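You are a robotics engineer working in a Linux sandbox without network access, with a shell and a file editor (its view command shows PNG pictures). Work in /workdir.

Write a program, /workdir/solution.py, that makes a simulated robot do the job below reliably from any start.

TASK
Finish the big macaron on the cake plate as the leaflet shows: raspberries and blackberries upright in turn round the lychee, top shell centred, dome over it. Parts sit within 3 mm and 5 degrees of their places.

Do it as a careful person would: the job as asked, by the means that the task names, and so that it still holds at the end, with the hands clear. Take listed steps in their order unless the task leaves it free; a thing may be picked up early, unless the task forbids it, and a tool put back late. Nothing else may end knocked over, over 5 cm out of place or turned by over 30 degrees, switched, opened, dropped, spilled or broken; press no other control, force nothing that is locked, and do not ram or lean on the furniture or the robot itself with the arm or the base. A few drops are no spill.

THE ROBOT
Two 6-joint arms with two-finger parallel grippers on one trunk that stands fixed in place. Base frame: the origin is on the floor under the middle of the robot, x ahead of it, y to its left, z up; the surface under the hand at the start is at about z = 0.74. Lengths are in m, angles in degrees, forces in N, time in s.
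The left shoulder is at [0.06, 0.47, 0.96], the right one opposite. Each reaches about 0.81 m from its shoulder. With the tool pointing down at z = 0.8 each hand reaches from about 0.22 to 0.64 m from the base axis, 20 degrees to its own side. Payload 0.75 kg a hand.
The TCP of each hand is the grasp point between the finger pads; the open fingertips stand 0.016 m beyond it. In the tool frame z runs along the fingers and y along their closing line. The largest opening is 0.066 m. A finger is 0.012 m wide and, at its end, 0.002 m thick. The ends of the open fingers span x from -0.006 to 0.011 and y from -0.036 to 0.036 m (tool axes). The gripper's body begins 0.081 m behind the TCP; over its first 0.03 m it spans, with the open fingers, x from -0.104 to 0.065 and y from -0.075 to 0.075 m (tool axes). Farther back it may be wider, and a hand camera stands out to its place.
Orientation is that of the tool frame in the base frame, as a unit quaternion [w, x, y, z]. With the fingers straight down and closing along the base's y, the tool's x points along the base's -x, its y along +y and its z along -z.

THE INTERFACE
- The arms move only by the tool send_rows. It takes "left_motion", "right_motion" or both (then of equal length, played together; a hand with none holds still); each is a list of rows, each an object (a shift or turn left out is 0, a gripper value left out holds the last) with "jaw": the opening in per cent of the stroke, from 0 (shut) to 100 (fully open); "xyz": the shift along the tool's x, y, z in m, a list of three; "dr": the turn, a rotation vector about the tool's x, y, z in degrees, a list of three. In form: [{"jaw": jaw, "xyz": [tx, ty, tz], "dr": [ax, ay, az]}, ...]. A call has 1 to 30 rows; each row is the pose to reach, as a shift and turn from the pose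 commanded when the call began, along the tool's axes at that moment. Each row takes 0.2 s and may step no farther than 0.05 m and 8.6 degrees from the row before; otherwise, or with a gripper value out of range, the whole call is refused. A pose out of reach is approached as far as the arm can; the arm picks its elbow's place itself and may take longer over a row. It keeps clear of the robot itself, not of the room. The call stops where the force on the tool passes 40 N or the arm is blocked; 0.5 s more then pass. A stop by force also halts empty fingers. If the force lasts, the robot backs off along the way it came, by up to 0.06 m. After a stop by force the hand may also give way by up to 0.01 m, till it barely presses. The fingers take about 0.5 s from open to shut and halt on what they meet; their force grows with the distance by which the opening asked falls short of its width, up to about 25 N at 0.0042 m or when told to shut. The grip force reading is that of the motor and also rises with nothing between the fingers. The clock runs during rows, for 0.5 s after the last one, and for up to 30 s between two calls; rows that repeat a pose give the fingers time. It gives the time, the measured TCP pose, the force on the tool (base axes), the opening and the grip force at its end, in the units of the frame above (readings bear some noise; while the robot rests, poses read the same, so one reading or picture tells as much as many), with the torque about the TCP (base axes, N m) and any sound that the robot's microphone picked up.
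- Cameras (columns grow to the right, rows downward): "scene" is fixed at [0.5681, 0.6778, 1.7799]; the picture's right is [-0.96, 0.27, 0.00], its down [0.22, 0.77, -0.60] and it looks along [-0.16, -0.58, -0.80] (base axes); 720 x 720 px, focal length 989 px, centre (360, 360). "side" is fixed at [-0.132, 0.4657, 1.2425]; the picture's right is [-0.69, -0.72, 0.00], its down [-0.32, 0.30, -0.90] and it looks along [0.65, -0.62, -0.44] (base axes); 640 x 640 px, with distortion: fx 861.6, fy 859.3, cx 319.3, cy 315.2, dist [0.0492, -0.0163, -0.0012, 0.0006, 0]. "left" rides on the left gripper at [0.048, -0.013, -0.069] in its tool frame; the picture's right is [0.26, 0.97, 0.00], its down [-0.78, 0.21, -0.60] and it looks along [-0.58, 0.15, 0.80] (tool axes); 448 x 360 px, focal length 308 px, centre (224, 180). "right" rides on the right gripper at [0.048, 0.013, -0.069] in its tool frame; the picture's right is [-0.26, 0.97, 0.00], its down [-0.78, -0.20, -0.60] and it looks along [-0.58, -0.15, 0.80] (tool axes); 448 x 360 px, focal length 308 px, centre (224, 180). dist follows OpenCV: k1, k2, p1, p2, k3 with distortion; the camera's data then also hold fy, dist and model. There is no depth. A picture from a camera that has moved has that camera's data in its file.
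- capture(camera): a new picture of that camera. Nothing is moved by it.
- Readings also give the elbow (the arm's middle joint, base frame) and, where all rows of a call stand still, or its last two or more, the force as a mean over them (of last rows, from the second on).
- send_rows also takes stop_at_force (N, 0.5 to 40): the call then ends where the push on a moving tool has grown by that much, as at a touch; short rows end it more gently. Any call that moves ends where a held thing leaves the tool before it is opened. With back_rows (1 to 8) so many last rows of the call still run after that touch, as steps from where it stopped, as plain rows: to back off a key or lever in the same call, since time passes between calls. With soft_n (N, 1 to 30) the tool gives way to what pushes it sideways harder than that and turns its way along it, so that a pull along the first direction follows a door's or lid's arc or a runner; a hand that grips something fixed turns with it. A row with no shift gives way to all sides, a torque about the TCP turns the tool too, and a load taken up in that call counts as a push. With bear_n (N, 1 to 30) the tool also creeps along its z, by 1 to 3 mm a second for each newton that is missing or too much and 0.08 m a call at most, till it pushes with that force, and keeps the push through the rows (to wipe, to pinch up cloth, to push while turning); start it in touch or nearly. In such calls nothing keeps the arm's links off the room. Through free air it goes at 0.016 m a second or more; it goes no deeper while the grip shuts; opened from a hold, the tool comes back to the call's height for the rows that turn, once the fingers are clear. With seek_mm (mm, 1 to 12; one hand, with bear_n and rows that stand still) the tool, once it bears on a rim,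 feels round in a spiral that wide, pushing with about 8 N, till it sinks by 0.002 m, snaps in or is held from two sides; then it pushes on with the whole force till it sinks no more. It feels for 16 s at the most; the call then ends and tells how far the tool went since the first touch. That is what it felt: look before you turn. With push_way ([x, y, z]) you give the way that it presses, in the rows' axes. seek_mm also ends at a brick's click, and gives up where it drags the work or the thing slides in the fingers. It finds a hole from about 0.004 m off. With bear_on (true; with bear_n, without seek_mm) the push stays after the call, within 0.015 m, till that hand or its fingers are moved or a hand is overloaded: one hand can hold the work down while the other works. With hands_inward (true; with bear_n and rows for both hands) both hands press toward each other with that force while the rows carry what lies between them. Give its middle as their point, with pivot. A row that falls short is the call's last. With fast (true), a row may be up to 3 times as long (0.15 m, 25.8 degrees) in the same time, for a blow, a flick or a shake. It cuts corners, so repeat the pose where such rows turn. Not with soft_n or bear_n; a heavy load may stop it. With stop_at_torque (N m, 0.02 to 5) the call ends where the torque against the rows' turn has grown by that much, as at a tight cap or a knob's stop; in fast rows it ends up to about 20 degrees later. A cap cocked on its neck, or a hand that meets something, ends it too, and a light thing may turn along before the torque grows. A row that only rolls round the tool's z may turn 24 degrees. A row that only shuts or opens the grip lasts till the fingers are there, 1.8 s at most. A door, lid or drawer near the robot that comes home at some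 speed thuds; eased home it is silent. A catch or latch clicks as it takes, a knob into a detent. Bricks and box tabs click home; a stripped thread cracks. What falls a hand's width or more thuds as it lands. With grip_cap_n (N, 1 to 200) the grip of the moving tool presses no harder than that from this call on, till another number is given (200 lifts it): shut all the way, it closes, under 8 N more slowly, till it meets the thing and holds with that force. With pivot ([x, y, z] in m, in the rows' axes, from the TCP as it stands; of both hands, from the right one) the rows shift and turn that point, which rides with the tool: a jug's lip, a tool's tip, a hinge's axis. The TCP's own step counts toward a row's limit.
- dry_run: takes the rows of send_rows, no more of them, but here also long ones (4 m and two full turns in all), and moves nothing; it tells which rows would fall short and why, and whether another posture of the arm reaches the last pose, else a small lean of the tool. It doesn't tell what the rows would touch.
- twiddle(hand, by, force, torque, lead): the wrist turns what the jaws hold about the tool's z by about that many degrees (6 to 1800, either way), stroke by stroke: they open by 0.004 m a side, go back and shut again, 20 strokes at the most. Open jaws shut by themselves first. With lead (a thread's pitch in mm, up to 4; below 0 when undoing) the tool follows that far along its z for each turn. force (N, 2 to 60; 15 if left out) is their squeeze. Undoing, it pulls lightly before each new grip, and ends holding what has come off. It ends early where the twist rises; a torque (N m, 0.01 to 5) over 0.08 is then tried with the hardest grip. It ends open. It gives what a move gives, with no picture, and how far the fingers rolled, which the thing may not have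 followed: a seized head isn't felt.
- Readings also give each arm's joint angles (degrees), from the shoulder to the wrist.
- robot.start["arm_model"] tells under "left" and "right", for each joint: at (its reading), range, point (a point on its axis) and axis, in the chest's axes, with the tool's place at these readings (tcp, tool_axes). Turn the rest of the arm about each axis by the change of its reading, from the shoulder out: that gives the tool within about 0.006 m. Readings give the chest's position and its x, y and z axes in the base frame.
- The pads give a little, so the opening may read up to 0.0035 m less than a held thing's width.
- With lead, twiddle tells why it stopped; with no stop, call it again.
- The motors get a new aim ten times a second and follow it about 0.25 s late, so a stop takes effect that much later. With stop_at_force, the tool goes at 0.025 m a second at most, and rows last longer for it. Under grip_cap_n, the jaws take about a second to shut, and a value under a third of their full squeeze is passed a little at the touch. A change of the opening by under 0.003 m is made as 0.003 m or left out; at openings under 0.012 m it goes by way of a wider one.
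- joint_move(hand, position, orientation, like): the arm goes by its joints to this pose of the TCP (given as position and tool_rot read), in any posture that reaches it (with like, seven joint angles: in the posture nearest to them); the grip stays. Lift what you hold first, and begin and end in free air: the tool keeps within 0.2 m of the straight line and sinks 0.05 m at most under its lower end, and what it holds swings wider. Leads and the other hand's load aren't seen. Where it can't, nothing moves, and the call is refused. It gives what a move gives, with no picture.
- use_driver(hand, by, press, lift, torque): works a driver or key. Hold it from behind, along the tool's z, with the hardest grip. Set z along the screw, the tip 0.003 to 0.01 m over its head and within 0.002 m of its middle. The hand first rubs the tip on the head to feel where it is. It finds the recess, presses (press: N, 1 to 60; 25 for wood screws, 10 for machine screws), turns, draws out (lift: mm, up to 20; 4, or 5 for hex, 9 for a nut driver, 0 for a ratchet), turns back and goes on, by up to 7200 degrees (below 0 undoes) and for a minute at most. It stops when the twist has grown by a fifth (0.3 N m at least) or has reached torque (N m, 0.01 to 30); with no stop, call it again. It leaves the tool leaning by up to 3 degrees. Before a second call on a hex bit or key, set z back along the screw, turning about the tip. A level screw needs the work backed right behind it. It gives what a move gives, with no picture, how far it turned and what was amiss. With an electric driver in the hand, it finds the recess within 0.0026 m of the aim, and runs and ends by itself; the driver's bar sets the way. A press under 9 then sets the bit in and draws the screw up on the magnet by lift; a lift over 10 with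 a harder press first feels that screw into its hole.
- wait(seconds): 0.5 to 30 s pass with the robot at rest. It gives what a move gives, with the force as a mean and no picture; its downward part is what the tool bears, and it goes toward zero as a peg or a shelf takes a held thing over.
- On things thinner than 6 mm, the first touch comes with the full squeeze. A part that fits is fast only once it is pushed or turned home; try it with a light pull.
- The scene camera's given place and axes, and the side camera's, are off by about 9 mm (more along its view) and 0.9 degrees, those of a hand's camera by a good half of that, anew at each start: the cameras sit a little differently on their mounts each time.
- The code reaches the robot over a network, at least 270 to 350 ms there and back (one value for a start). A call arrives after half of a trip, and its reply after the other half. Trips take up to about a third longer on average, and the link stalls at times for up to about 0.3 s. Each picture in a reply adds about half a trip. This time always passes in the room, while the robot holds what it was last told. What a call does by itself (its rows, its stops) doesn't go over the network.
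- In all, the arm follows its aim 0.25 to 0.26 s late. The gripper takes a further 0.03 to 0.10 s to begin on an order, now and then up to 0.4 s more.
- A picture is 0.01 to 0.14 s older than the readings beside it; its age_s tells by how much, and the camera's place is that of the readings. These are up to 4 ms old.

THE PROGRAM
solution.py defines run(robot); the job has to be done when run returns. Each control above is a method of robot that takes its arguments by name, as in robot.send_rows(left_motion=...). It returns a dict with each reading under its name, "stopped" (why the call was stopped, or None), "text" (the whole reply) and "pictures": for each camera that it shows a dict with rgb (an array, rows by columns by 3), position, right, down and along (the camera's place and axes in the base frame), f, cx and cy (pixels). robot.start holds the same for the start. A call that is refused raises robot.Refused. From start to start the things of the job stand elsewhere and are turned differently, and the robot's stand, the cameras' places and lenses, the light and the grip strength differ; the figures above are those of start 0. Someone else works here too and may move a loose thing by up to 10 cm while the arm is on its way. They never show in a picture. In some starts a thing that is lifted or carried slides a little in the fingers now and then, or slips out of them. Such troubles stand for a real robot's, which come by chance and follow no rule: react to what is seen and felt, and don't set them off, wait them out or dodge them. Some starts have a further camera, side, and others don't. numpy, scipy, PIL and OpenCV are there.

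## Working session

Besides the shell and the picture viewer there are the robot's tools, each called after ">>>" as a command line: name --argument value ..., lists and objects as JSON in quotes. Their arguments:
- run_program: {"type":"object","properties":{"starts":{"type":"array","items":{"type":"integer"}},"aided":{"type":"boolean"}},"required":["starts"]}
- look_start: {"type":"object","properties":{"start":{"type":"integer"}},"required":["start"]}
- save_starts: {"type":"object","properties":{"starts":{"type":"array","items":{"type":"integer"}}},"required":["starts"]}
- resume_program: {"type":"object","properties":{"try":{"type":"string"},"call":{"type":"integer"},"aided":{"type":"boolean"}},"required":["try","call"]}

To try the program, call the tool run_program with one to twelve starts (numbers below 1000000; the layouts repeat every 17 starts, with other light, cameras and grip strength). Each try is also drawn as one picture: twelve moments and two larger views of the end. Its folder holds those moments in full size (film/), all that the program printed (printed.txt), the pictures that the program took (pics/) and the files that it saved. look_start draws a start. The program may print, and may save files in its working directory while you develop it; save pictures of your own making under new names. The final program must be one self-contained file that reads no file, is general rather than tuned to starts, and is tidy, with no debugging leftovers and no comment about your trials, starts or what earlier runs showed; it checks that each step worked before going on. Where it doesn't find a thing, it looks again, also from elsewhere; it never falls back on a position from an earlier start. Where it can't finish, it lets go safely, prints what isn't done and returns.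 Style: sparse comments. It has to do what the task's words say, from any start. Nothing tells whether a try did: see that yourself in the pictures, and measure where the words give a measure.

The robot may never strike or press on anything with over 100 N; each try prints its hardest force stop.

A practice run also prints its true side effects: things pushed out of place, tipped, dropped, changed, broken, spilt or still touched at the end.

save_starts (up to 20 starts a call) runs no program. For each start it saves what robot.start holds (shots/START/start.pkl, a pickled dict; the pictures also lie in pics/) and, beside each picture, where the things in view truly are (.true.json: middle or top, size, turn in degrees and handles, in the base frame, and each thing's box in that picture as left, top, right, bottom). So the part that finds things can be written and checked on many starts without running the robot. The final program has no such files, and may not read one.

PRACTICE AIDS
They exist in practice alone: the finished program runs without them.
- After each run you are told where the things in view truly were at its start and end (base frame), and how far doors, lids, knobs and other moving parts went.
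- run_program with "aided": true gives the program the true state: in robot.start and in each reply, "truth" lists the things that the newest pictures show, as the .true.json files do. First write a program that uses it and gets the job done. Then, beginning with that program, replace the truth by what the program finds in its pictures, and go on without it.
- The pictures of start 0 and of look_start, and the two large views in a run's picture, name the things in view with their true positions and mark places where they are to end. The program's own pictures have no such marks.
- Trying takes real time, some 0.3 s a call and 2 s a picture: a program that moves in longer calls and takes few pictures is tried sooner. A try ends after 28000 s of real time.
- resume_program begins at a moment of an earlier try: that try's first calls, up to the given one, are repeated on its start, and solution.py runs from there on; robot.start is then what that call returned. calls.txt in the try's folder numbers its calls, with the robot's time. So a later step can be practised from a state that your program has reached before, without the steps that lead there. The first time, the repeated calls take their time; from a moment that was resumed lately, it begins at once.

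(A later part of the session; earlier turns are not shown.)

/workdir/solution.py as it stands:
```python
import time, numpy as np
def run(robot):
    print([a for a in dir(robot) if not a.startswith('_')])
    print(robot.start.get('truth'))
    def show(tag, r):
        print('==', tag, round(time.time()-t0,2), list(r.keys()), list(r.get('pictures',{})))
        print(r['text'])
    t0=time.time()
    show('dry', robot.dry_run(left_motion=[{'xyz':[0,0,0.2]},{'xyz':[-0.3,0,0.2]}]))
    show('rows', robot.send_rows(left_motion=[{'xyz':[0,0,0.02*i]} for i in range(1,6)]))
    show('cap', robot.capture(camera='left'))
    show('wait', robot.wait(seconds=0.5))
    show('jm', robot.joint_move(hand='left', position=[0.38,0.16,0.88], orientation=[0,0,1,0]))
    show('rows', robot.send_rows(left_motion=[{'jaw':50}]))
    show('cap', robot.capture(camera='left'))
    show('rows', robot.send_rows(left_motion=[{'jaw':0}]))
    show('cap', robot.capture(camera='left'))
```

View /tmp/m.png

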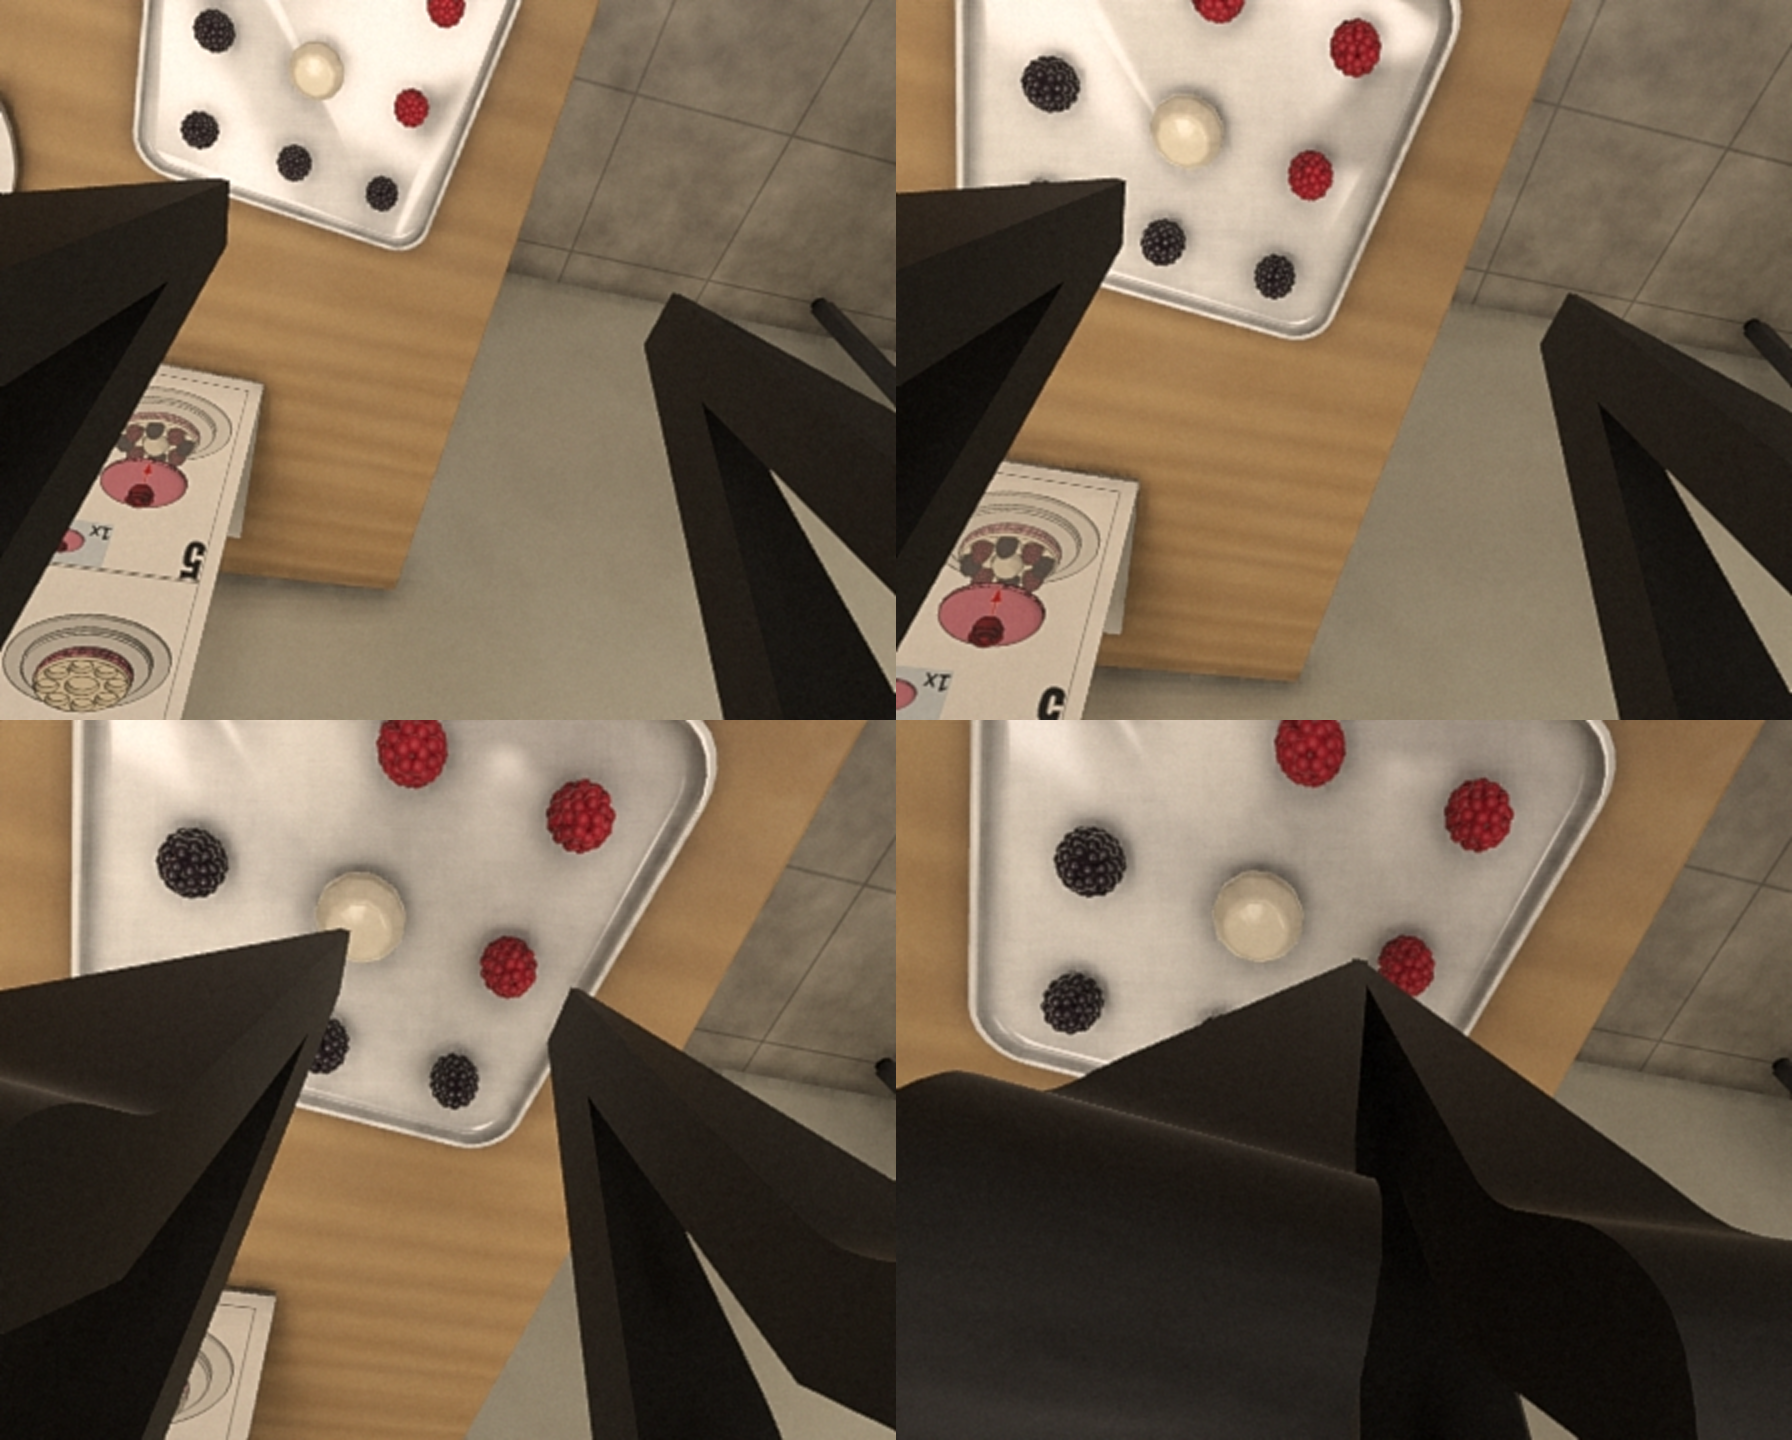

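```bash
mkdir -p /workdir/dev; cd /workdir; cat > dev/explib.py <<'E'
import time, pickle, numpy as np, cv2
from scipy.spatial.transform import Rotation as Rot
DOWN=np.diag([-1.,1,-1])
def q2R(q): return Rot.from_quat([q[1],q[2],q[3],q[0]]).as_matrix()
def R2q(R):
    x,y,z,w=Rot.from_matrix(R).as_quat(); return [float(w),float(x),float(y),float(z)]
def orient(yaw,tilt=0,side=0):
    return Rot.from_euler('ZYX',[yaw,-tilt,side],degrees=True).as_matrix()@DOWN
LOG=[]
class Arm:
    def __init__(s,robot,side):
        s.r=robot; s.side=side; s.upd(robot.start); s.cp=s.p.copy(); s.cR=s.R.copy()
    def upd(s,r,tag=''):
        n=s.side
        s.p=np.array(r[n+'_position']); s.R=q2R(r[n+'_tool_rot']); s.q=np.array(r[n+'_joint angles']); s.w=r[n+'_grip_width']
        s.last=r
        if hasattr(s,'cp'):
            LOG.append(dict(kind='move',tag=tag,side=n,t=r['time_s'],p=s.p,R=s.R,q=s.q,w=s.w,cp=s.cp.copy(),cR=s.cR.copy(),F=r[n+'_contact_force'],g=r[n+'_grip_force'],stopped=r['stopped'],truth=r.get('truth')))
        if r['stopped']: print('STOP',r['stopped'])
    def jm(s,p,R,tag=''):
        r=s.r.joint_move(hand=s.side,position=[float(v) for v in p],orientation=R2q(R)); s.cp=np.array(p,float); s.cR=R.copy(); s.upd(r,tag)
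    def go(s,p,R=None,step=0.03,jaw=None,hold=0,tag='',**kw):
        R=s.cR if R is None else R
        d=s.cR.T@(np.array(p)-s.cp); rv=Rot.from_matrix(s.cR.T@R).as_rotvec(degrees=True)
        n=int(max(1,np.ceil(np.linalg.norm(d)/step),np.ceil(np.linalg.norm(rv)/7)))
        rows=[{'xyz':(d*min(1,(i+1)/n)).tolist(),'dr':(rv*min(1,(i+1)/n)).tolist()} for i in range(n+hold)]
        if jaw is not None: rows[0]['jaw']=jaw
        r=s.r.send_rows(**{s.side+'_motion':rows},**kw); s.cp=np.array(p,float); s.cR=R.copy(); s.upd(r,tag)
        if 'short' in r['text']: print([l for l in r['text'].split('\n') if 'short' in l])
        return r
    def wait(s,t,tag=''):
        s.upd(s.r.wait(seconds=t),tag)
    def cap(s,cam=None,tag=''):
        r=s.r.capture(camera=cam or s.side); pic=r['pictures'][cam or s.side]
        LOG.append(dict(kind='pic',tag=tag,side=s.side,cam=cam or s.side,pic=pic,p=s.p,R=s.R,q=s.q,w=s.w,cp=s.cp.copy(),cR=s.cR.copy(),truth=r.get('truth')))
        return pic
def save(robot):
    pickle.dump(dict(log=LOG,start=robot.start),open('log.pkl','wb'))
def thing(robot,name):
    return [t for t in robot.start['truth'] if t['name']==name]
E
cat > dev/e1.py <<'E'
def run(robot):
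    L=Arm(robot,'left'); R=Arm(robot,'right')
    dish=np.array(thing(robot,'fruit dish')[0]['centre']); plate=np.array(thing(robot,'cake plate')[0]['centre'])
    R.jm([0.3,-0.3,1.0],DOWN)
    L.jm([dish[0]-0.04,dish[1],0.90],DOWN)
    for j in [100,75,50,35,20,0,100]:
        L.go(L.cp,jaw=j,hold=2); L.cap(tag='jaw')
    for yaw,tilt,z in [(0,0,.9),(0,-15,.9),(0,0,.85),(0,0,.82),(-45,0,.85),(-90,0,.85),(45,0,.85),(-45,20,.85),(0,20,.85),(0,-20,.85),(90,0,.85),(0,0,.9)]:
        Rm=orient(yaw,tilt)
        along=Rm@np.array([-0.42,0.11,0.9]); cam=Rm@np.array([.048,-.013,-.069])
        k=(z+cam[2]-.754)/-along[2]
        p=np.array([dish[0],dish[1],.754])-k*along-cam
        L.go(p,Rm,hold=2); L.cap(tag='pose')
    p0=np.array([dish[0],dish[1],0.82])
    L.go(p0,DOWN,hold=2)
    for ax in range(3):
        for v in [1,2,3,4,6,8,10,12,11,10,9,8,6,4,2,0]:
            p=p0.copy(); p[ax]+=v*1e-3
            L.go(p,tag='fr%d'%ax)
            if v in (12,0,6): L.cap(tag='fr')
    L.wait(1,'w');L.wait(3,'w');L.wait(10,'w')
    L.go([0.3,0.35,1.0],DOWN)
    R.go([plate[0]-0.06,plate[1],0.93],DOWN)
    for j in [100,75,50,35,20,0,100]:
        R.go(R.cp,jaw=j,hold=2); R.cap(tag='jaw')
    for yaw,tilt,z in [(0,0,.9),(0,-15,.9),(0,0,.85),(0,0,.82),(-45,0,.82),(45,0,.82),(90,0,.82),(45,20,.82),(0,20,.82),(0,35,.84),(45,35,.84),(0,-20,.85),(0,0,.9)]:
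        Rm=orient(yaw,tilt)
        along=Rm@np.array([-0.45,-0.11,0.88]); cam=Rm@np.array([.048,.013,-.069])
        k=(z+cam[2]-.775)/-along[2]
        p=np.array([plate[0],plate[1],.775])-k*along-cam
        R.go(p,Rm,hold=2); R.cap(tag='pose')
    R.go([0.3,-0.3,1.0],DOWN)
    R.cap('scene');R.cap('side')
    save(robot)
E
cat dev/explib.py dev/e1.py > solution.py
```

```text
(no output)
```

>>> run_program --starts '[0,4,10]' --aided true

```text
start 0: the program ran to its end; ended at 199 s after 149 calls; force stops 0; side effects: none; picture: runs/004_start0/film.png
truly, at the start (base frame, m): cake plate middle [0.491, -0.088, 0.757], turned -110.0 degrees; raspberry middle [0.369, 0.203, 0.754], turned -97.0 degrees; blackberry middle [0.407, 0.096, 0.754], turned -47.0 degrees; raspberry middle [0.363, 0.153, 0.754], turned 3.0 degrees; blackberry middle [0.47, 0.19, 0.754], turned 53.0 degrees; raspberry middle [0.356, 0.102, 0.754], turned 103.0 degrees; blackberry middle [0.464, 0.14, 0.754], turned 153.0 degrees; raspberry middle [0.42, 0.197, 0.754], turned -157.0 degrees; blackberry middle [0.457, 0.089, 0.754], turned -107.0 degrees; peeled lychee middle [0.413, 0.146, 0.753], turned -97.0 degrees; rose topped shell middle [0.315, -0.266, 0.76], turned 172.0 degrees; cake dome middle [0.506, -0.333, 0.798], turned 84.0 degrees; fruit dish middle [0.413, 0.146, 0.745], turned -97.0 degrees; shell saucer middle [0.301, -0.237, 0.742], turned -91.0 degrees; leaflet middle [0.724, -0.082, 0.873], turned -93.0 degrees
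truly, at the end (base frame, m): cake plate middle [0.491, -0.088, 0.757], turned -110.0 degrees; raspberry middle [0.369, 0.203, 0.754], turned -97.0 degrees; blackberry middle [0.407, 0.096, 0.754], turned -47.0 degrees; raspberry middle [0.363, 0.153, 0.754], turned 3.0 degrees; blackberry middle [0.47, 0.19, 0.754], turned 53.0 degrees; raspberry middle [0.356, 0.102, 0.754], turned 103.0 degrees; blackberry middle [0.464, 0.14, 0.754], turned 153.0 degrees; raspberry middle [0.42, 0.197, 0.754], turned -157.0 degrees; blackberry middle [0.457, 0.089, 0.754], turned -107.0 degrees; peeled lychee middle [0.413, 0.146, 0.753], turned -97.0 degrees; rose topped shell middle [0.315, -0.266, 0.76], turned 172.0 degrees; cake dome middle [0.51, -0.341, 0.798], turned 90.0 degrees; green macaron box middle [0.325, -0.605, 0.762], turned -2.0 degrees; address label middle [0.505, -0.65, 0.815], turned -90.0 degrees; label feeder middle [0.531, -0.65, 0.777], turned -90.0 degrees; shell saucer middle [0.301, -0.237, 0.742], turned -91.0 degrees
['right hand out of reach, approached as far as the arm can: row 3 (row 3: the arm is stretched; short by 0.012 m and 5.0 degrees)']
["right hand out of reach, approached as far as the arm can: row 1 (row 1: the arm can't take that pose from this posture; short by 0.01 m and 7.0 degrees)"]
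["right hand out of reach, approached as far as the arm can: row 1 (row 1: the arm can't take that pose from this posture; short by 0.024 m and 7.0 degrees)"]

start 4: the program ran to its end; ended at 203 s after 149 calls; force stops 0; side effects: none; picture: runs/004_start4/film.png
truly, at the start (base frame, m): cake plate middle [0.373, 0.001, 0.757], turned -82.0 degrees; raspberry middle [0.312, 0.261, 0.754], turned -86.0 degrees; blackberry middle [0.371, 0.164, 0.754], turned -36.0 degrees; raspberry middle [0.316, 0.211, 0.754], turned 14.0 degrees; blackberry middle [0.414, 0.269, 0.754], turned 64.0 degrees; raspberry middle [0.32, 0.16, 0.754], turned 114.0 degrees; blackberry middle [0.418, 0.218, 0.754], turned 164.0 degrees; raspberry middle [0.363, 0.265, 0.754], turned -146.0 degrees; blackberry middle [0.422, 0.168, 0.754], turned -96.0 degrees; peeled lychee middle [0.367, 0.214, 0.753], turned -86.0 degrees; rose topped shell middle [0.31, -0.206, 0.76], turned 0.0 degrees; cake dome middle [0.492, -0.268, 0.798], turned -146.0 degrees; fruit dish middle [0.367, 0.214, 0.745], turned -86.0 degrees; shell saucer middle [0.323, -0.25, 0.742], turned -95.0 degrees; leaflet middle [0.727, -0.136, 0.873], turned -91.0 degrees
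truly, at the end (base frame, m): cake plate middle [0.373, 0.001, 0.757], turned -82.0 degrees; raspberry middle [0.312, 0.261, 0.754], turned -86.0 degrees; blackberry middle [0.371, 0.164, 0.754], turned -36.0 degrees; raspberry middle [0.316, 0.211, 0.754], turned 14.0 degrees; blackberry middle [0.414, 0.269, 0.754], turned 64.0 degrees; raspberry middle [0.32, 0.16, 0.754], turned 114.0 degrees; blackberry middle [0.418, 0.218, 0.754], turned 164.0 degrees; raspberry middle [0.363, 0.265, 0.754], turned -146.0 degrees; blackberry middle [0.422, 0.168, 0.754], turned -96.0 degrees; peeled lychee middle [0.367, 0.214, 0.753], turned -86.0 degrees; rose topped shell middle [0.31, -0.206, 0.76], turned 0.0 degrees; cake dome middle [0.492, -0.268, 0.798], turned -146.0 degrees; shell saucer middle [0.323, -0.25, 0.742], turned -95.0 degrees; fruit dish middle [0.367, 0.214, 0.745], turned -86.0 degrees; green macaron box middle [0.325, -0.555, 0.762], turned -2.0 degrees; address label middle [0.505, -0.6, 0.815], turned -90.0 degrees
['right hand out of reach, approached as far as the arm can: row 3 (row 3: the arm is stretched; short by 0.003 m and 1.0 degrees)']
['right hand out of reach, approached as far as the arm can: row 10 (row 10: joint 2 at its end (1 is at the shoulder); short by 0.004 m and 2.0 degrees)']

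start 10: the program ran to its end; ended at 185 s after 149 calls; force stops 0; side effects: none; picture: runs/004_start10/film.png
truly, at the start (base frame, m): cake plate middle [0.412, -0.122, 0.757], turned 10.0 degrees; raspberry middle [0.336, 0.154, 0.754], turned -93.0 degrees; blackberry middle [0.382, 0.05, 0.754], turned -43.0 degrees; raspberry middle [0.334, 0.103, 0.754], turned 7.0 degrees; blackberry middle [0.438, 0.149, 0.754], turned 57.0 degrees; raspberry middle [0.331, 0.052, 0.754], turned 107.0 degrees; blackberry middle [0.436, 0.098, 0.754], turned 157.0 degrees; raspberry middle [0.387, 0.152, 0.754], turned -153.0 degrees; blackberry middle [0.433, 0.047, 0.754], turned -103.0 degrees; peeled lychee middle [0.385, 0.101, 0.753], turned -93.0 degrees; rose topped shell middle [0.347, -0.348, 0.76], turned 71.0 degrees; cake dome middle [0.541, -0.339, 0.798], turned 98.0 degrees; fruit dish middle [0.385, 0.101, 0.745], turned -93.0 degrees; shell saucer middle [0.37, -0.307, 0.742], turned -115.0 degrees
truly, at the end (base frame, m): cake plate middle [0.412, -0.122, 0.757], turned 10.0 degrees; raspberry middle [0.336, 0.154, 0.754], turned -93.0 degrees; blackberry middle [0.382, 0.05, 0.754], turned -43.0 degrees; raspberry middle [0.334, 0.103, 0.754], turned 7.0 degrees; blackberry middle [0.438, 0.149, 0.754], turned 57.0 degrees; raspberry middle [0.331, 0.052, 0.754], turned 107.0 degrees; blackberry middle [0.436, 0.098, 0.754], turned 157.0 degrees; raspberry middle [0.387, 0.152, 0.754], turned -153.0 degrees; blackberry middle [0.433, 0.047, 0.754], turned -103.0 degrees; peeled lychee middle [0.385, 0.101, 0.753], turned -93.0 degrees; rose topped shell middle [0.347, -0.348, 0.76], turned 71.0 degrees; cake dome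 middle [0.541, -0.339, 0.798], turned 98.0 degrees; shell saucer middle [0.37, -0.307, 0.742], turned -115.0 degrees; green macaron box middle [0.375, -0.655, 0.762], turned -2.0 degrees; address label middle [0.555, -0.7, 0.815], turned -90.0 degrees; fruit dish middle [0.385, 0.101, 0.745], turned -93.0 degrees
["right hand out of reach, approached as far as the arm can: row 1 (row 1: the arm can't take that pose from this posture; short by 0.011 m and 7.0 degrees)"]
["right hand out of reach, approached as far as the arm can: row 1 (row 1: the arm can't take that pose from this posture; short by 0.025 m and 7.0 degrees)"]
```

```bash
cd /workdir; cat > /tmp/b.py <<'E'
import pickle,numpy as np,cv2
np.set_printoptions(precision=2,suppress=True,linewidth=200)
d=pickle.load(open('runs/004_start10/log.pkl','rb'))
for e in d['log']:
    if e['kind']=='move' and (e['tag'].startswith('fr') or e['tag']=='w'):
        print(e['tag'],e['t'],(e['cp']-[.385,.101,.82])*1e3,(e['p']-[.385,.101,.82])*1e3,e['q'],e['F'])
ims=[e['pic']['rgb'][:,:,::-1] for e in d['log'] if e['kind']=='pic' and e['tag']=='pose' and e['side']=='right']
cv2.imwrite('/tmp/m.png',np.vstack([np.hstack(ims[i*4:i*4+4]) for i in range(3)]))
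E
python3 /tmp/b.py
```

```text
fr0 59.5 [1. 0. 0.] [-4.7  3.9 -6.6] [48.7 37.5  0.  82.2  0.1 61.7 48.6] [-1.8, 1.8, 0.6]
fr0 60.5 [2. 0. 0.] [-3.8  3.8 -7.4] [48.6 37.7  0.  81.9  0.1 61.7 48.5] [-2.2, 2.4, 0.5]
fr0 61.5 [3. 0. 0.] [-2.1  3.1 -6.8] [48.6 37.8  0.  81.7  0.1 61.7 48.4] [-2.1, 3.3, 0.5]
fr0 62.5 [4. 0. 0.] [-1.5  2.9 -7.1] [48.5 37.9  0.  81.5  0.1 61.7 48.4] [-2.4, 1.8, 0.4]
fr0 63.5 [6. 0. 0.] [ 1.1  1.9 -6.7] [48.4 38.2  0.  80.8  0.1 62.1 48.2] [-2.6, 1.6, 0.4]
fr0 65.0 [8. 0. 0.] [ 3.4  2.3 -6.3] [48.1 38.4  0.  80.4  0.1 62.3 48. ] [-1.9, 1.2, -0.1]
fr0 66.0 [10.  0.  0.] [ 4.9  3.  -7.8] [47.9 38.8  0.  80.1  0.1 62.4 47.8] [-2.2, 2.3, 0.4]
fr0 67.0 [12.  0.  0.] [ 6.4  2.7 -7.3] [47.8 38.9  0.  79.8  0.1 62.5 47.7] [-2.2, 3.3, -0.6]
fr0 68.4 [11.  0.  0.] [ 6.6  2.6 -7.2] [47.8 38.9  0.  79.7  0.1 62.5 47.7] [-2.3, 2.2, -0.1]
fr0 69.5 [10.  0.  0.] [ 6.4  2.8 -7.2] [47.8 38.9  0.  79.7  0.1 62.7 47.7] [-2.4, 2.1, 0.1]
fr0 70.5 [9. 0. 0.] [ 6.5  2.8 -7.2] [47.8 38.9  0.  79.7  0.1 62.7 47.7] [-1.5, 0.7, 0.7]
fr0 71.5 [8. 0. 0.] [ 6.5  2.8 -7.2] [47.8 38.9  0.  79.7  0.1 62.7 47.7] [-1.0, 0.4, 0.4]
fr0 72.5 [6. 0. 0.] [ 4.8  3.9 -9. ] [47.9 38.9  0.  80.1  0.1 62.5 47.8] [1.1, -1.9, 0.0]
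fr0 73.9 [4. 0. 0.] [  2.5   3.7 -10.6] [48.1 38.9  0.  80.4  0.1 62.3 47.9] [1.8, -2.3, -0.6]
fr0 74.9 [2. 0. 0.] [  0.9   4.8 -12.9] [48.1 38.9  0.  80.9  0.1 62.  48. ] [2.4, -2.1, -0.6]
fr0 76.0 [0. 0. 0.] [ -2.8   5.6 -15.8] [48.4 38.9  0.  81.6  0.1 61.7 48.3] [3.3, -2.3, -1.3]
fr1 77.4 [0. 1. 0.] [ -2.9   5.6 -15.6] [48.4 38.8  0.  81.6  0.1 61.7 48.3] [2.4, -1.7, -0.6]
fr1 78.4 [0. 2. 0.] [ -3.9   6.7 -16.4] [48.4 38.8  0.  81.9  0.1 61.6 48.3] [2.0, -3.4, -1.8]
fr1 79.4 [0. 3. 0.] [ -4.2   7.1 -16.8] [48.4 38.8  0.  82.1  0.1 61.5 48.3] [2.9, -3.4, -1.1]
fr1 80.4 [0. 4. 0.] [ -4.6   7.4 -16. ] [48.4 38.6  0.  82.2  0.1 61.5 48.3] [2.4, -3.6, -1.3]
fr1 81.4 [0. 6. 0.] [ -4.2   9.9 -15.9] [48.2 38.3  0.  82.7  0.1 61.3 48.1] [3.3, -2.5, -1.1]
fr1 82.9 [0. 8. 0.] [ -4.1  11.1 -16.2] [48.1 38.2  0.  83.   0.1 61.2 48. ] [2.7, -2.9, -0.9]
fr1 83.9 [ 0. 10.  0.] [ -4.5  13.2 -16.5] [48.  37.9  0.  83.6  0.1 60.9 47.9] [2.1, -2.4, -1.3]
fr1 84.9 [ 0. 12.  0.] [ -3.9  15.4 -16.3] [47.7 37.7  0.  84.   0.1 60.7 47.6] [2.3, -3.1, -1.3]
fr1 86.3 [ 0. 11.  0.] [ -3.9  15.7 -16.1] [47.7 37.7  0.  84.1  0.1 60.7 47.6] [2.8, -2.3, -0.5]
fr1 87.3 [ 0. 10.  0.] [ -3.9  15.6 -15.9] [47.7 37.6  0.  84.1  0.1 60.6 47.6] [1.7, -1.7, -0.5]
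fr1 88.4 [0. 9. 0.] [ -3.8  15.6 -15.7] [47.7 37.6  0.  84.1  0.1 60.6 47.6] [0.5, -0.7, -1.5]
fr1 89.4 [0. 8. 0.] [ -4.   14.8 -15.1] [47.8 37.6  0.  84.   0.1 60.6 47.7] [-0.4, 0.5, -1.3]
fr1 90.4 [0. 6. 0.] [ -4.   13.1 -13.8] [47.9 37.6  0.  83.7  0.1 60.9 47.8] [-0.2, 0.7, 0.1]
fr1 91.9 [0. 4. 0.] [ -3.1  10.  -10.9] [48.1 37.6  0.  83.   0.1 61.2 48. ] [-1.0, 1.3, -0.5]
fr1 92.9 [0. 2. 0.] [-3.1  7.5 -9.1] [48.3 37.6  0.  82.7  0.1 61.2 48.1] [-1.2, 1.9, -0.4]
fr1 93.9 [0. 0. 0.] [-1.4  5.2 -6.5] [48.3 37.6  0.  82.1  0.1 61.5 48.2] [-1.4, 2.0, 0.1]
fr2 95.4 [0. 0. 1.] [-2.1  4.8 -6.6] [48.4 37.6  0.  82.   0.1 61.6 48.3] [-2.4, 1.8, -0.5]
fr2 96.4 [0. 0. 2.] [-2.8  4.5 -6.6] [48.5 37.6  0.  82.   0.1 61.7 48.4] [-1.8, 2.0, 0.3]
fr2 97.4 [0. 0. 3.] [-3.   4.6 -6.5] [48.5 37.6  0.  82.   0.1 61.8 48.4] [-0.3, 1.1, -1.0]
fr2 98.4 [0. 0. 4.] [-2.9  4.5 -6.4] [48.5 37.6  0.  82.   0.1 61.8 48.4] [-0.3, 0.5, 0.6]
fr2 99.4 [0. 0. 6.] [-3.3  4.8 -5.6] [48.5 37.6  0.  81.8  0.1 62.3 48.4] [-1.7, 1.8, 0.4]
fr2 100.8 [0. 0. 8.] [-3.6  4.5 -4.5] [48.6 37.6  0.  81.6  0.1 62.6 48.4] [0.1, 0.8, -1.2]
fr2 101.9 [ 0.  0. 10.] [-4.1  4.2 -3.9] [48.6 37.6  0.  81.4  0.1 62.9 48.5] [0.0, 0.7, -0.6]
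fr2 102.8 [ 0.  0. 12.] [-4.9  4.9 -3.5] [48.7 37.6  0.  81.4  0.1 63.2 48.5] [-0.6, 1.4, -1.1]
fr2 104.3 [ 0.  0. 11.] [-4.8  4.7 -3.1] [48.7 37.6  0.  81.4  0.1 63.2 48.5] [0.4, -0.7, -0.8]
fr2 105.3 [ 0.  0. 10.] [-4.6  4.4 -3. ] [48.7 37.6  0.  81.4  0.1 63.2 48.5] [0.0, -1.0, -0.9]
fr2 106.3 [0. 0. 9.] [-4.2  4.  -3.2] [48.7 37.5  0.  81.4  0.1 63.1 48.5] [0.2, -0.3, -0.3]
fr2 107.3 [0. 0. 8.] [-4.   3.8 -3.1] [48.7 37.5  0.  81.3  0.1 63.  48.5] [-1.0, 0.8, -0.2]
fr2 108.4 [0. 0. 6.] [-3.6  3.2 -3. ] [48.7 37.5  0.  81.3  0.1 62.8 48.5] [-0.2, 0.7, 0.2]
fr2 109.8 [0. 0. 4.] [-2.4  2.1 -3. ] [48.7 37.5  0.  81.3  0.1 62.4 48.5] [0.3, -0.3, 0.6]
fr2 110.8 [0. 0. 2.] [-2.   1.7 -3.2] [48.7 37.6  0.  81.3  0.1 62.1 48.5] [-0.3, -0.3, 1.3]
fr2 111.8 [0. 0. 0.] [-1.8  1.1 -3.4] [48.7 37.6  0.  81.4  0.1 61.9 48.5] [0.2, -0.1, 0.6]
w 114.1 [0. 0. 0.] [-2.1  1.3 -3.9] [48.7 37.6  0.  81.4  0.1 61.9 48.5] [-0.1, -0.2, 0.3]
w 117.9 [0. 0. 0.] [-2.3  1.6 -4.6] [48.7 37.6  0.  81.5  0.1 61.9 48.5] [0.9, 0.1, 1.7]
w 128.7 [0. 0. 0.] [-2.7  2.1 -6. ] [48.7 37.7  0.  81.6  0.1 61.8 48.5] [-0.2, 0.3, -0.4]
```

View /tmp/m.png

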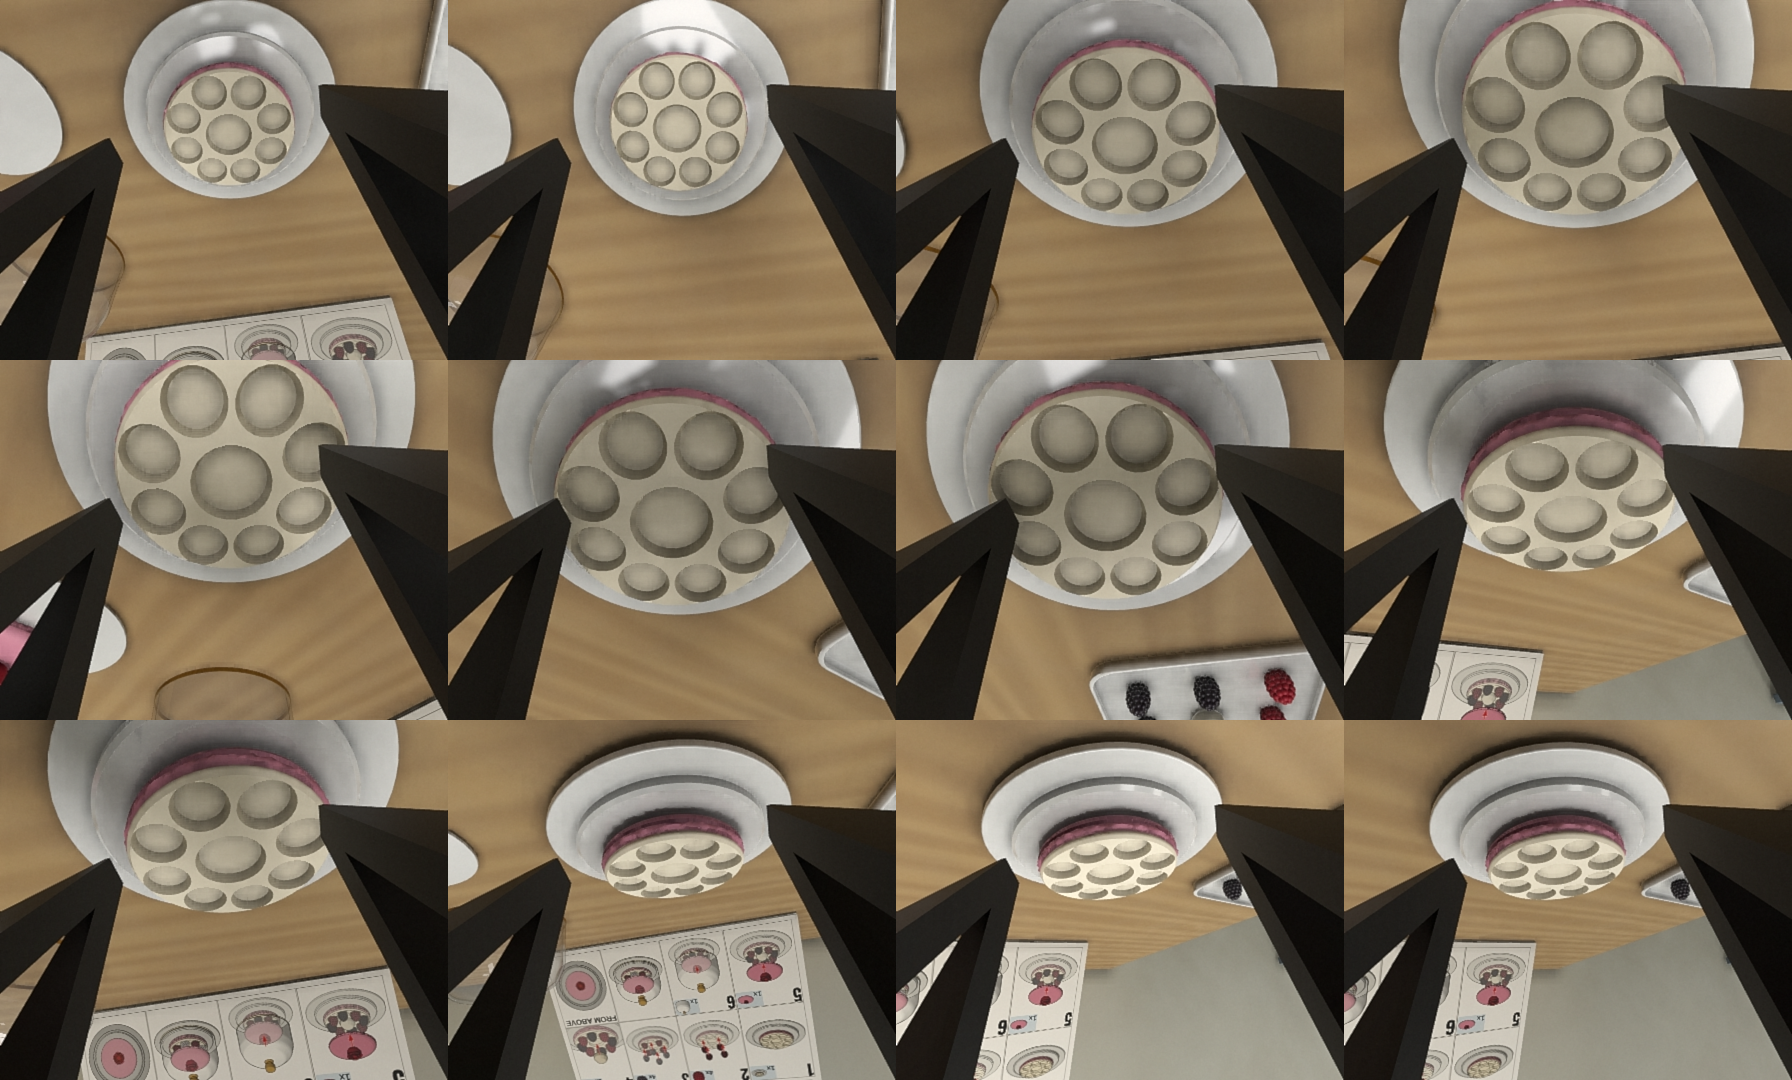

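```bash
cd /workdir; cat > dev/kin.py <<'E'
import numpy as np, cv2
from scipy.spatial.transform import Rotation as Rot
J6=[0,1,3,4,5,6]
def rodr(v): return cv2.Rodrigues(np.asarray(v,float))[0]
def rvec(R): return cv2.Rodrigues(np.asarray(R,float))[0].ravel()
class Kin:
    def __init__(s,start,side):
        m=start['arm_model'][side]; c=np.array(start['chest position']); A=np.array(start['chest axes']).T
        s.at=np.radians(m['at'])[J6]; s.pt=np.array(m['point'])[J6]@A.T+c; s.ax=np.array(m['axis'])[J6]@A.T
        s.ax/=np.linalg.norm(s.ax,axis=1)[:,None]
        s.p0=A@np.array(m['tcp'])+c; u,_,v=np.linalg.svd(A@np.array(m['tool_axes']).T); s.R0=u@v
        s.lim=np.radians(m['range'])[J6]
    def fk(s,q,jac=False):
        R=np.eye(3); t=np.zeros(3); ax=[];pt=[]
        for i in range(6):
            ax.append(R@s.ax[i]); pt.append(R@s.pt[i]+t)
            Ri=rodr(s.ax[i]*(q[i]-s.at[i])); t=t+R@(s.pt[i]-Ri@s.pt[i]); R=R@Ri
        p=R@s.p0+t; R=R@s.R0
        if not jac: return p,R
        ax=np.array(ax); pt=np.array(pt)
        return p,R,np.vstack([np.cross(ax,p-pt).T,ax.T])
    def ik(s,p,R,q):
        q=q.copy()
        for i in range(50):
            pp,RR,J=s.fk(q,True); e=np.r_[p-pp,rvec(R@RR.T)]
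            if np.abs(e).max()<1e-7: break
            d=np.linalg.solve(J.T@J+1e-6*np.eye(6),J.T@e); q+=d/max(1,np.abs(d).max()/.3)
        return q
E
cat > /tmp/c.py <<'E'
import sys; sys.path.insert(0,'dev')
import pickle
from kin import *
np.set_printoptions(precision=2,suppress=True,linewidth=200)
d=pickle.load(open(sys.argv[1]+'/log.pkl','rb'))
K={s:Kin(d['start'],s) for s in ['left','right']}
prev={}
for e in d['log']:
    if e['kind']=='move' and e['tag'] in sys.argv[2:]:
        k=K[e['side']]; q=np.radians(e['q'])[J6]; p,R=k.fk(q)
        qr=k.ik(e['p'],e['R'],q); qc=k.ik(e['cp'],e['cR'],q)
        dq=qr-prev.get(e['side'],qr); prev[e['side']]=qr
        print(e['side'][0],e['tag'],np.degrees(q).round(0),'fkerr',(p-e['p'])*1e3,'cmd-read',np.degrees(qc-qr),''.join('+' if v>5e-4 else '-' if v<-5e-4 else '0' for v in dq))
E
python3 /tmp/c.py runs/004_start10 pose fr0 fr2; python3 /tmp/c.py runs/004_start4 pose
```

```text
l fr0 [49. 38. 82.  0. 62. 49.] fkerr [-0.23  0.35  0.23] cmd-read [-0.16 -0.36 -0.78 -0.11 -0.32 -0.11] 000000
l fr0 [49. 38. 82.  0. 62. 48.] fkerr [0.38 0.03 0.68] cmd-read [-0.21 -0.39 -0.89 -0.01 -0.1  -0.21] -+---0
l fr0 [49. 38. 82.  0. 62. 48.] fkerr [-0.69  0.01  0.12] cmd-read [-0.18 -0.35 -0.83 -0.08  0.05 -0.14] -+-+--
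l fr0 [48. 38. 82.  0. 62. 48.] fkerr [-0.02  0.06  0.47] cmd-read [-0.23 -0.36 -0.88 -0.08  0.11 -0.19] -+-0+-
l fr0 [48. 38. 81.  0. 62. 48.] fkerr [-0.61  0.08  0.68] cmd-read [-0.25 -0.42 -0.68 -0.06  0.13 -0.22] -+-0+-
l fr0 [48. 38. 80.  0. 62. 48.] fkerr [-0.19  0.5   0.38] cmd-read [-0.2  -0.35 -0.71 -0.06  0.09 -0.17] -+-0+-
l fr0 [48. 39. 80.  0. 62. 48.] fkerr [-0.13  0.63 -0.19] cmd-read [-0.18 -0.45 -0.86 -0.07  0.17 -0.15] -+-0+-
l fr0 [48. 39. 80.  0. 63. 48.] fkerr [-0.19  0.62 -0.19] cmd-read [-0.25 -0.37 -0.89 -0.06  0.13 -0.22] -+-0+-
l fr0 [48. 39. 80.  0. 63. 48.] fkerr [0.02 0.28 0.16] cmd-read [-0.15 -0.52 -0.59 -0.06 -0.03 -0.12] 00-0+0
l fr0 [48. 39. 80.  0. 63. 48.] fkerr [-0.25  0.59  0.18] cmd-read [-0.06 -0.69 -0.27 -0.07 -0.34 -0.03] 0+-0+0
l fr0 [48. 39. 80.  0. 63. 48.] fkerr [-0.35  0.59  0.18] cmd-read [ 0.03 -0.82 -0.02 -0.07 -0.45  0.06] 000000
l fr0 [48. 39. 80.  0. 63. 48.] fkerr [-0.35  0.59  0.18] cmd-read [ 0.11 -0.94  0.21 -0.07 -0.56  0.15] 000000
l fr0 [48. 39. 80.  0. 63. 48.] fkerr [-0.43  0.18  0.16] cmd-read [ 0.23 -1.11  0.12 -0.08 -0.47  0.27] +-+0-+
l fr0 [48. 39. 80.  0. 62. 48.] fkerr [-0.15  0.06  0.4 ] cmd-read [ 0.19 -1.36  0.24 -0.1  -0.49  0.24] +0+0-+
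l fr0 [48. 39. 81.  0. 62. 48.] fkerr [0.12 0.44 0.44] cmd-read [ 0.32 -1.59  0.16 -0.11 -0.35  0.37] +0+0-+
l fr0 [48. 39. 82.  0. 62. 48.] fkerr [-0.24  0.36  0.22] cmd-read [ 0.21 -1.84 -0.03 -0.05 -0.32  0.24] +0+--+
l fr2 [48. 38. 82.  0. 62. 48.] fkerr [-0.05  0.16  0.27] cmd-read [ 0.18 -0.61 -0.53  0.01 -0.08  0.18] 0-+--+
l fr2 [48. 38. 82.  0. 62. 48.] fkerr [-0.22  0.15  0.28] cmd-read [ 0.13 -0.71 -0.56 -0.09 -0.02  0.29] +00++-
l fr2 [48. 38. 82.  0. 62. 48.] fkerr [-0.25  0.32  0.19] cmd-read [ 0.09 -0.81 -0.57 -0.   -0.    0.21] +0--++
l fr2 [48. 38. 82.  0. 62. 48.] fkerr [-0.35  0.42  0.09] cmd-read [ 0.09 -0.92 -0.56 -0.    0.1   0.21] 00-0+0
l fr2 [48. 38. 82.  0. 62. 48.] fkerr [-0.3   0.51  0.23] cmd-read [ 0.12 -1.09 -0.51 -0.11 -0.02  0.29] 00-++-
l fr2 [49. 38. 82.  0. 63. 48.] fkerr [-0.53  0.13  0.05] cmd-read [ 0.08 -1.27 -0.37 -0.12 -0.14  0.14] +0-0++
l fr2 [49. 38. 81.  0. 63. 48.] fkerr [0.08 0.31 0.37] cmd-read [-0.02 -1.43 -0.37 -0.04 -0.06 -0.  ] +0--++
l fr2 [49. 38. 81.  0. 63. 48.] fkerr [-0.45 -0.17  0.01] cmd-read [-0.03 -1.59 -0.43 -0.06 -0.17  0.  ] 00-0+0
l fr2 [49. 38. 81.  0. 63. 48.] fkerr [-0.55  0.03 -0.39] cmd-read [-0.07 -1.45 -0.38  0.03 -0.28 -0.08] +-0-0+
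l fr2 [49. 38. 81.  0. 63. 48.] fkerr [-0.75  0.33 -0.49] cmd-read [-0.04 -1.36 -0.31 -0.05 -0.35 -0.02] 000+--
l fr2 [49. 38. 81.  0. 63. 48.] fkerr [-0.76  0.28  0.55] cmd-read [-0.04 -1.28 -0.27 -0.04 -0.31  0.09] 0000--
l fr2 [49. 38. 81.  0. 63. 48.] fkerr [-0.33 -0.23  0.88] cmd-read [-0.04 -1.23 -0.13 -0.04 -0.5   0.09] 0+-0+0
l fr2 [49. 38. 81.  0. 63. 48.] fkerr [-0.27 -0.16  0.76] cmd-read [-0.06 -1.06  0.01 -0.03 -0.65  0.07] 00-0-0
l fr2 [49. 38. 81.  0. 62. 48.] fkerr [-0.55 -0.1   0.73] cmd-read [-0.05 -0.86  0.07  0.01 -0.43  0.06] 000--0
l fr2 [49. 38. 81.  0. 62. 48.] fkerr [-0.42 -0.3   0.05] cmd-read [-0.02 -0.64  0.05 -0.07 -0.39  0.13] --++--
l fr2 [49. 38. 81.  0. 62. 48.] fkerr [-0.56  0.23 -0.21] cmd-read [-0.05 -0.47  0.13 -0.06 -0.47  0.09] +000-+
```

```bash
cd /workdir; cat > /tmp/b.py <<'E'
import pickle,numpy as np,cv2
ims=[]
for s,ks in [(0,[3,8]),(4,[3,9]),]:
    d=pickle.load(open(f'runs/004_start{s}/log.pkl','rb'))
    P=[e['pic']['rgb'][:,:,::-1] for e in d['log'] if e['kind']=='pic' and e['tag']=='pose' and e['side']=='right']
    ims+=[cv2.resize(P[k][:260,40:420],None,fx=2.4,fy=2.4,interpolation=cv2.INTER_CUBIC) for k in ks]
cv2.imwrite('/tmp/m.png',np.vstack([np.hstack(ims[i*2:i*2+2]) for i in range(2)]))
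d=pickle.load(open(f'runs/004_start10/log.pkl','rb'))
for e in d['log']:
    if e['kind']=='pic' and e['tag']=='pose' and e['side']=='right': print(e['q'],e['p'],e['cp'])
E
python3 /tmp/b.py
```

```text
[50.1 27.1  0.  83.9  0.1 70.3 50. ] [ 0.3581 -0.1131  0.8927] [ 0.36079545 -0.11075     0.9       ]
[42.6 39.2  0.  64.   9.9 88.6 41.8] [ 0.3954 -0.1145  0.8935] [ 0.39681791 -0.11177359  0.9       ]
[47.1 34.9  0.  82.8  0.4 64.7 47. ] [ 0.3847 -0.1187  0.8335] [ 0.38636364 -0.117       0.85      ]
[45.4 37.   0.  82.8  0.4 61.2 45.6] [ 0.3996 -0.1239  0.8146] [ 0.40170455 -0.12075     0.82      ]
[45.6 38.1  0.  81.2  0.1 61.5 90.6] [ 0.4036 -0.1191  0.813 ] [ 0.4056039  -0.11383613  0.82      ]
[45.  37.9  0.  83.9 -0.2 60.6  0.2] [ 0.3981 -0.1323  0.8028] [ 0.40383613 -0.1283961   0.82      ]
[ 44.1  37.7   0.   83.6  -0.1  60.7 -45.7] [ 0.4052 -0.1363  0.8057] [ 0.41075    -0.13229545  0.82      ]
[ 44.7  25.4   0.  109.    0.7  27.7  -1. ] [ 0.3851 -0.1472  0.8057] [ 0.38792978 -0.14286126  0.82      ]
[ 54.3  28.8   0.  100.9 -24.5  41.7  71.3] [ 0.3763 -0.1244  0.8144] [ 0.38022864 -0.11973092  0.82      ]
[ 68.7  24.2   0.  112.2 -50.2  43.2 105.7] [ 0.3112 -0.1156  0.8259] [ 0.31350336 -0.11265747  0.84      ]
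[ 46.6  10.8   0.  135.  -77.    1.2  78.4] [ 0.334  -0.186   0.8295] [ 0.33574619 -0.18504148  0.84      ]
[ 46.6  10.8   0.  135.1 -77.    1.2  78.4] [ 0.3339 -0.1861  0.8295] [ 0.41408873 -0.11747608  0.85      ]
[ 46.6  10.8   0.  135.1 -77.    1.2  78.4] [ 0.3337 -0.1862  0.8296] [ 0.36079545 -0.11075     0.9       ]
```

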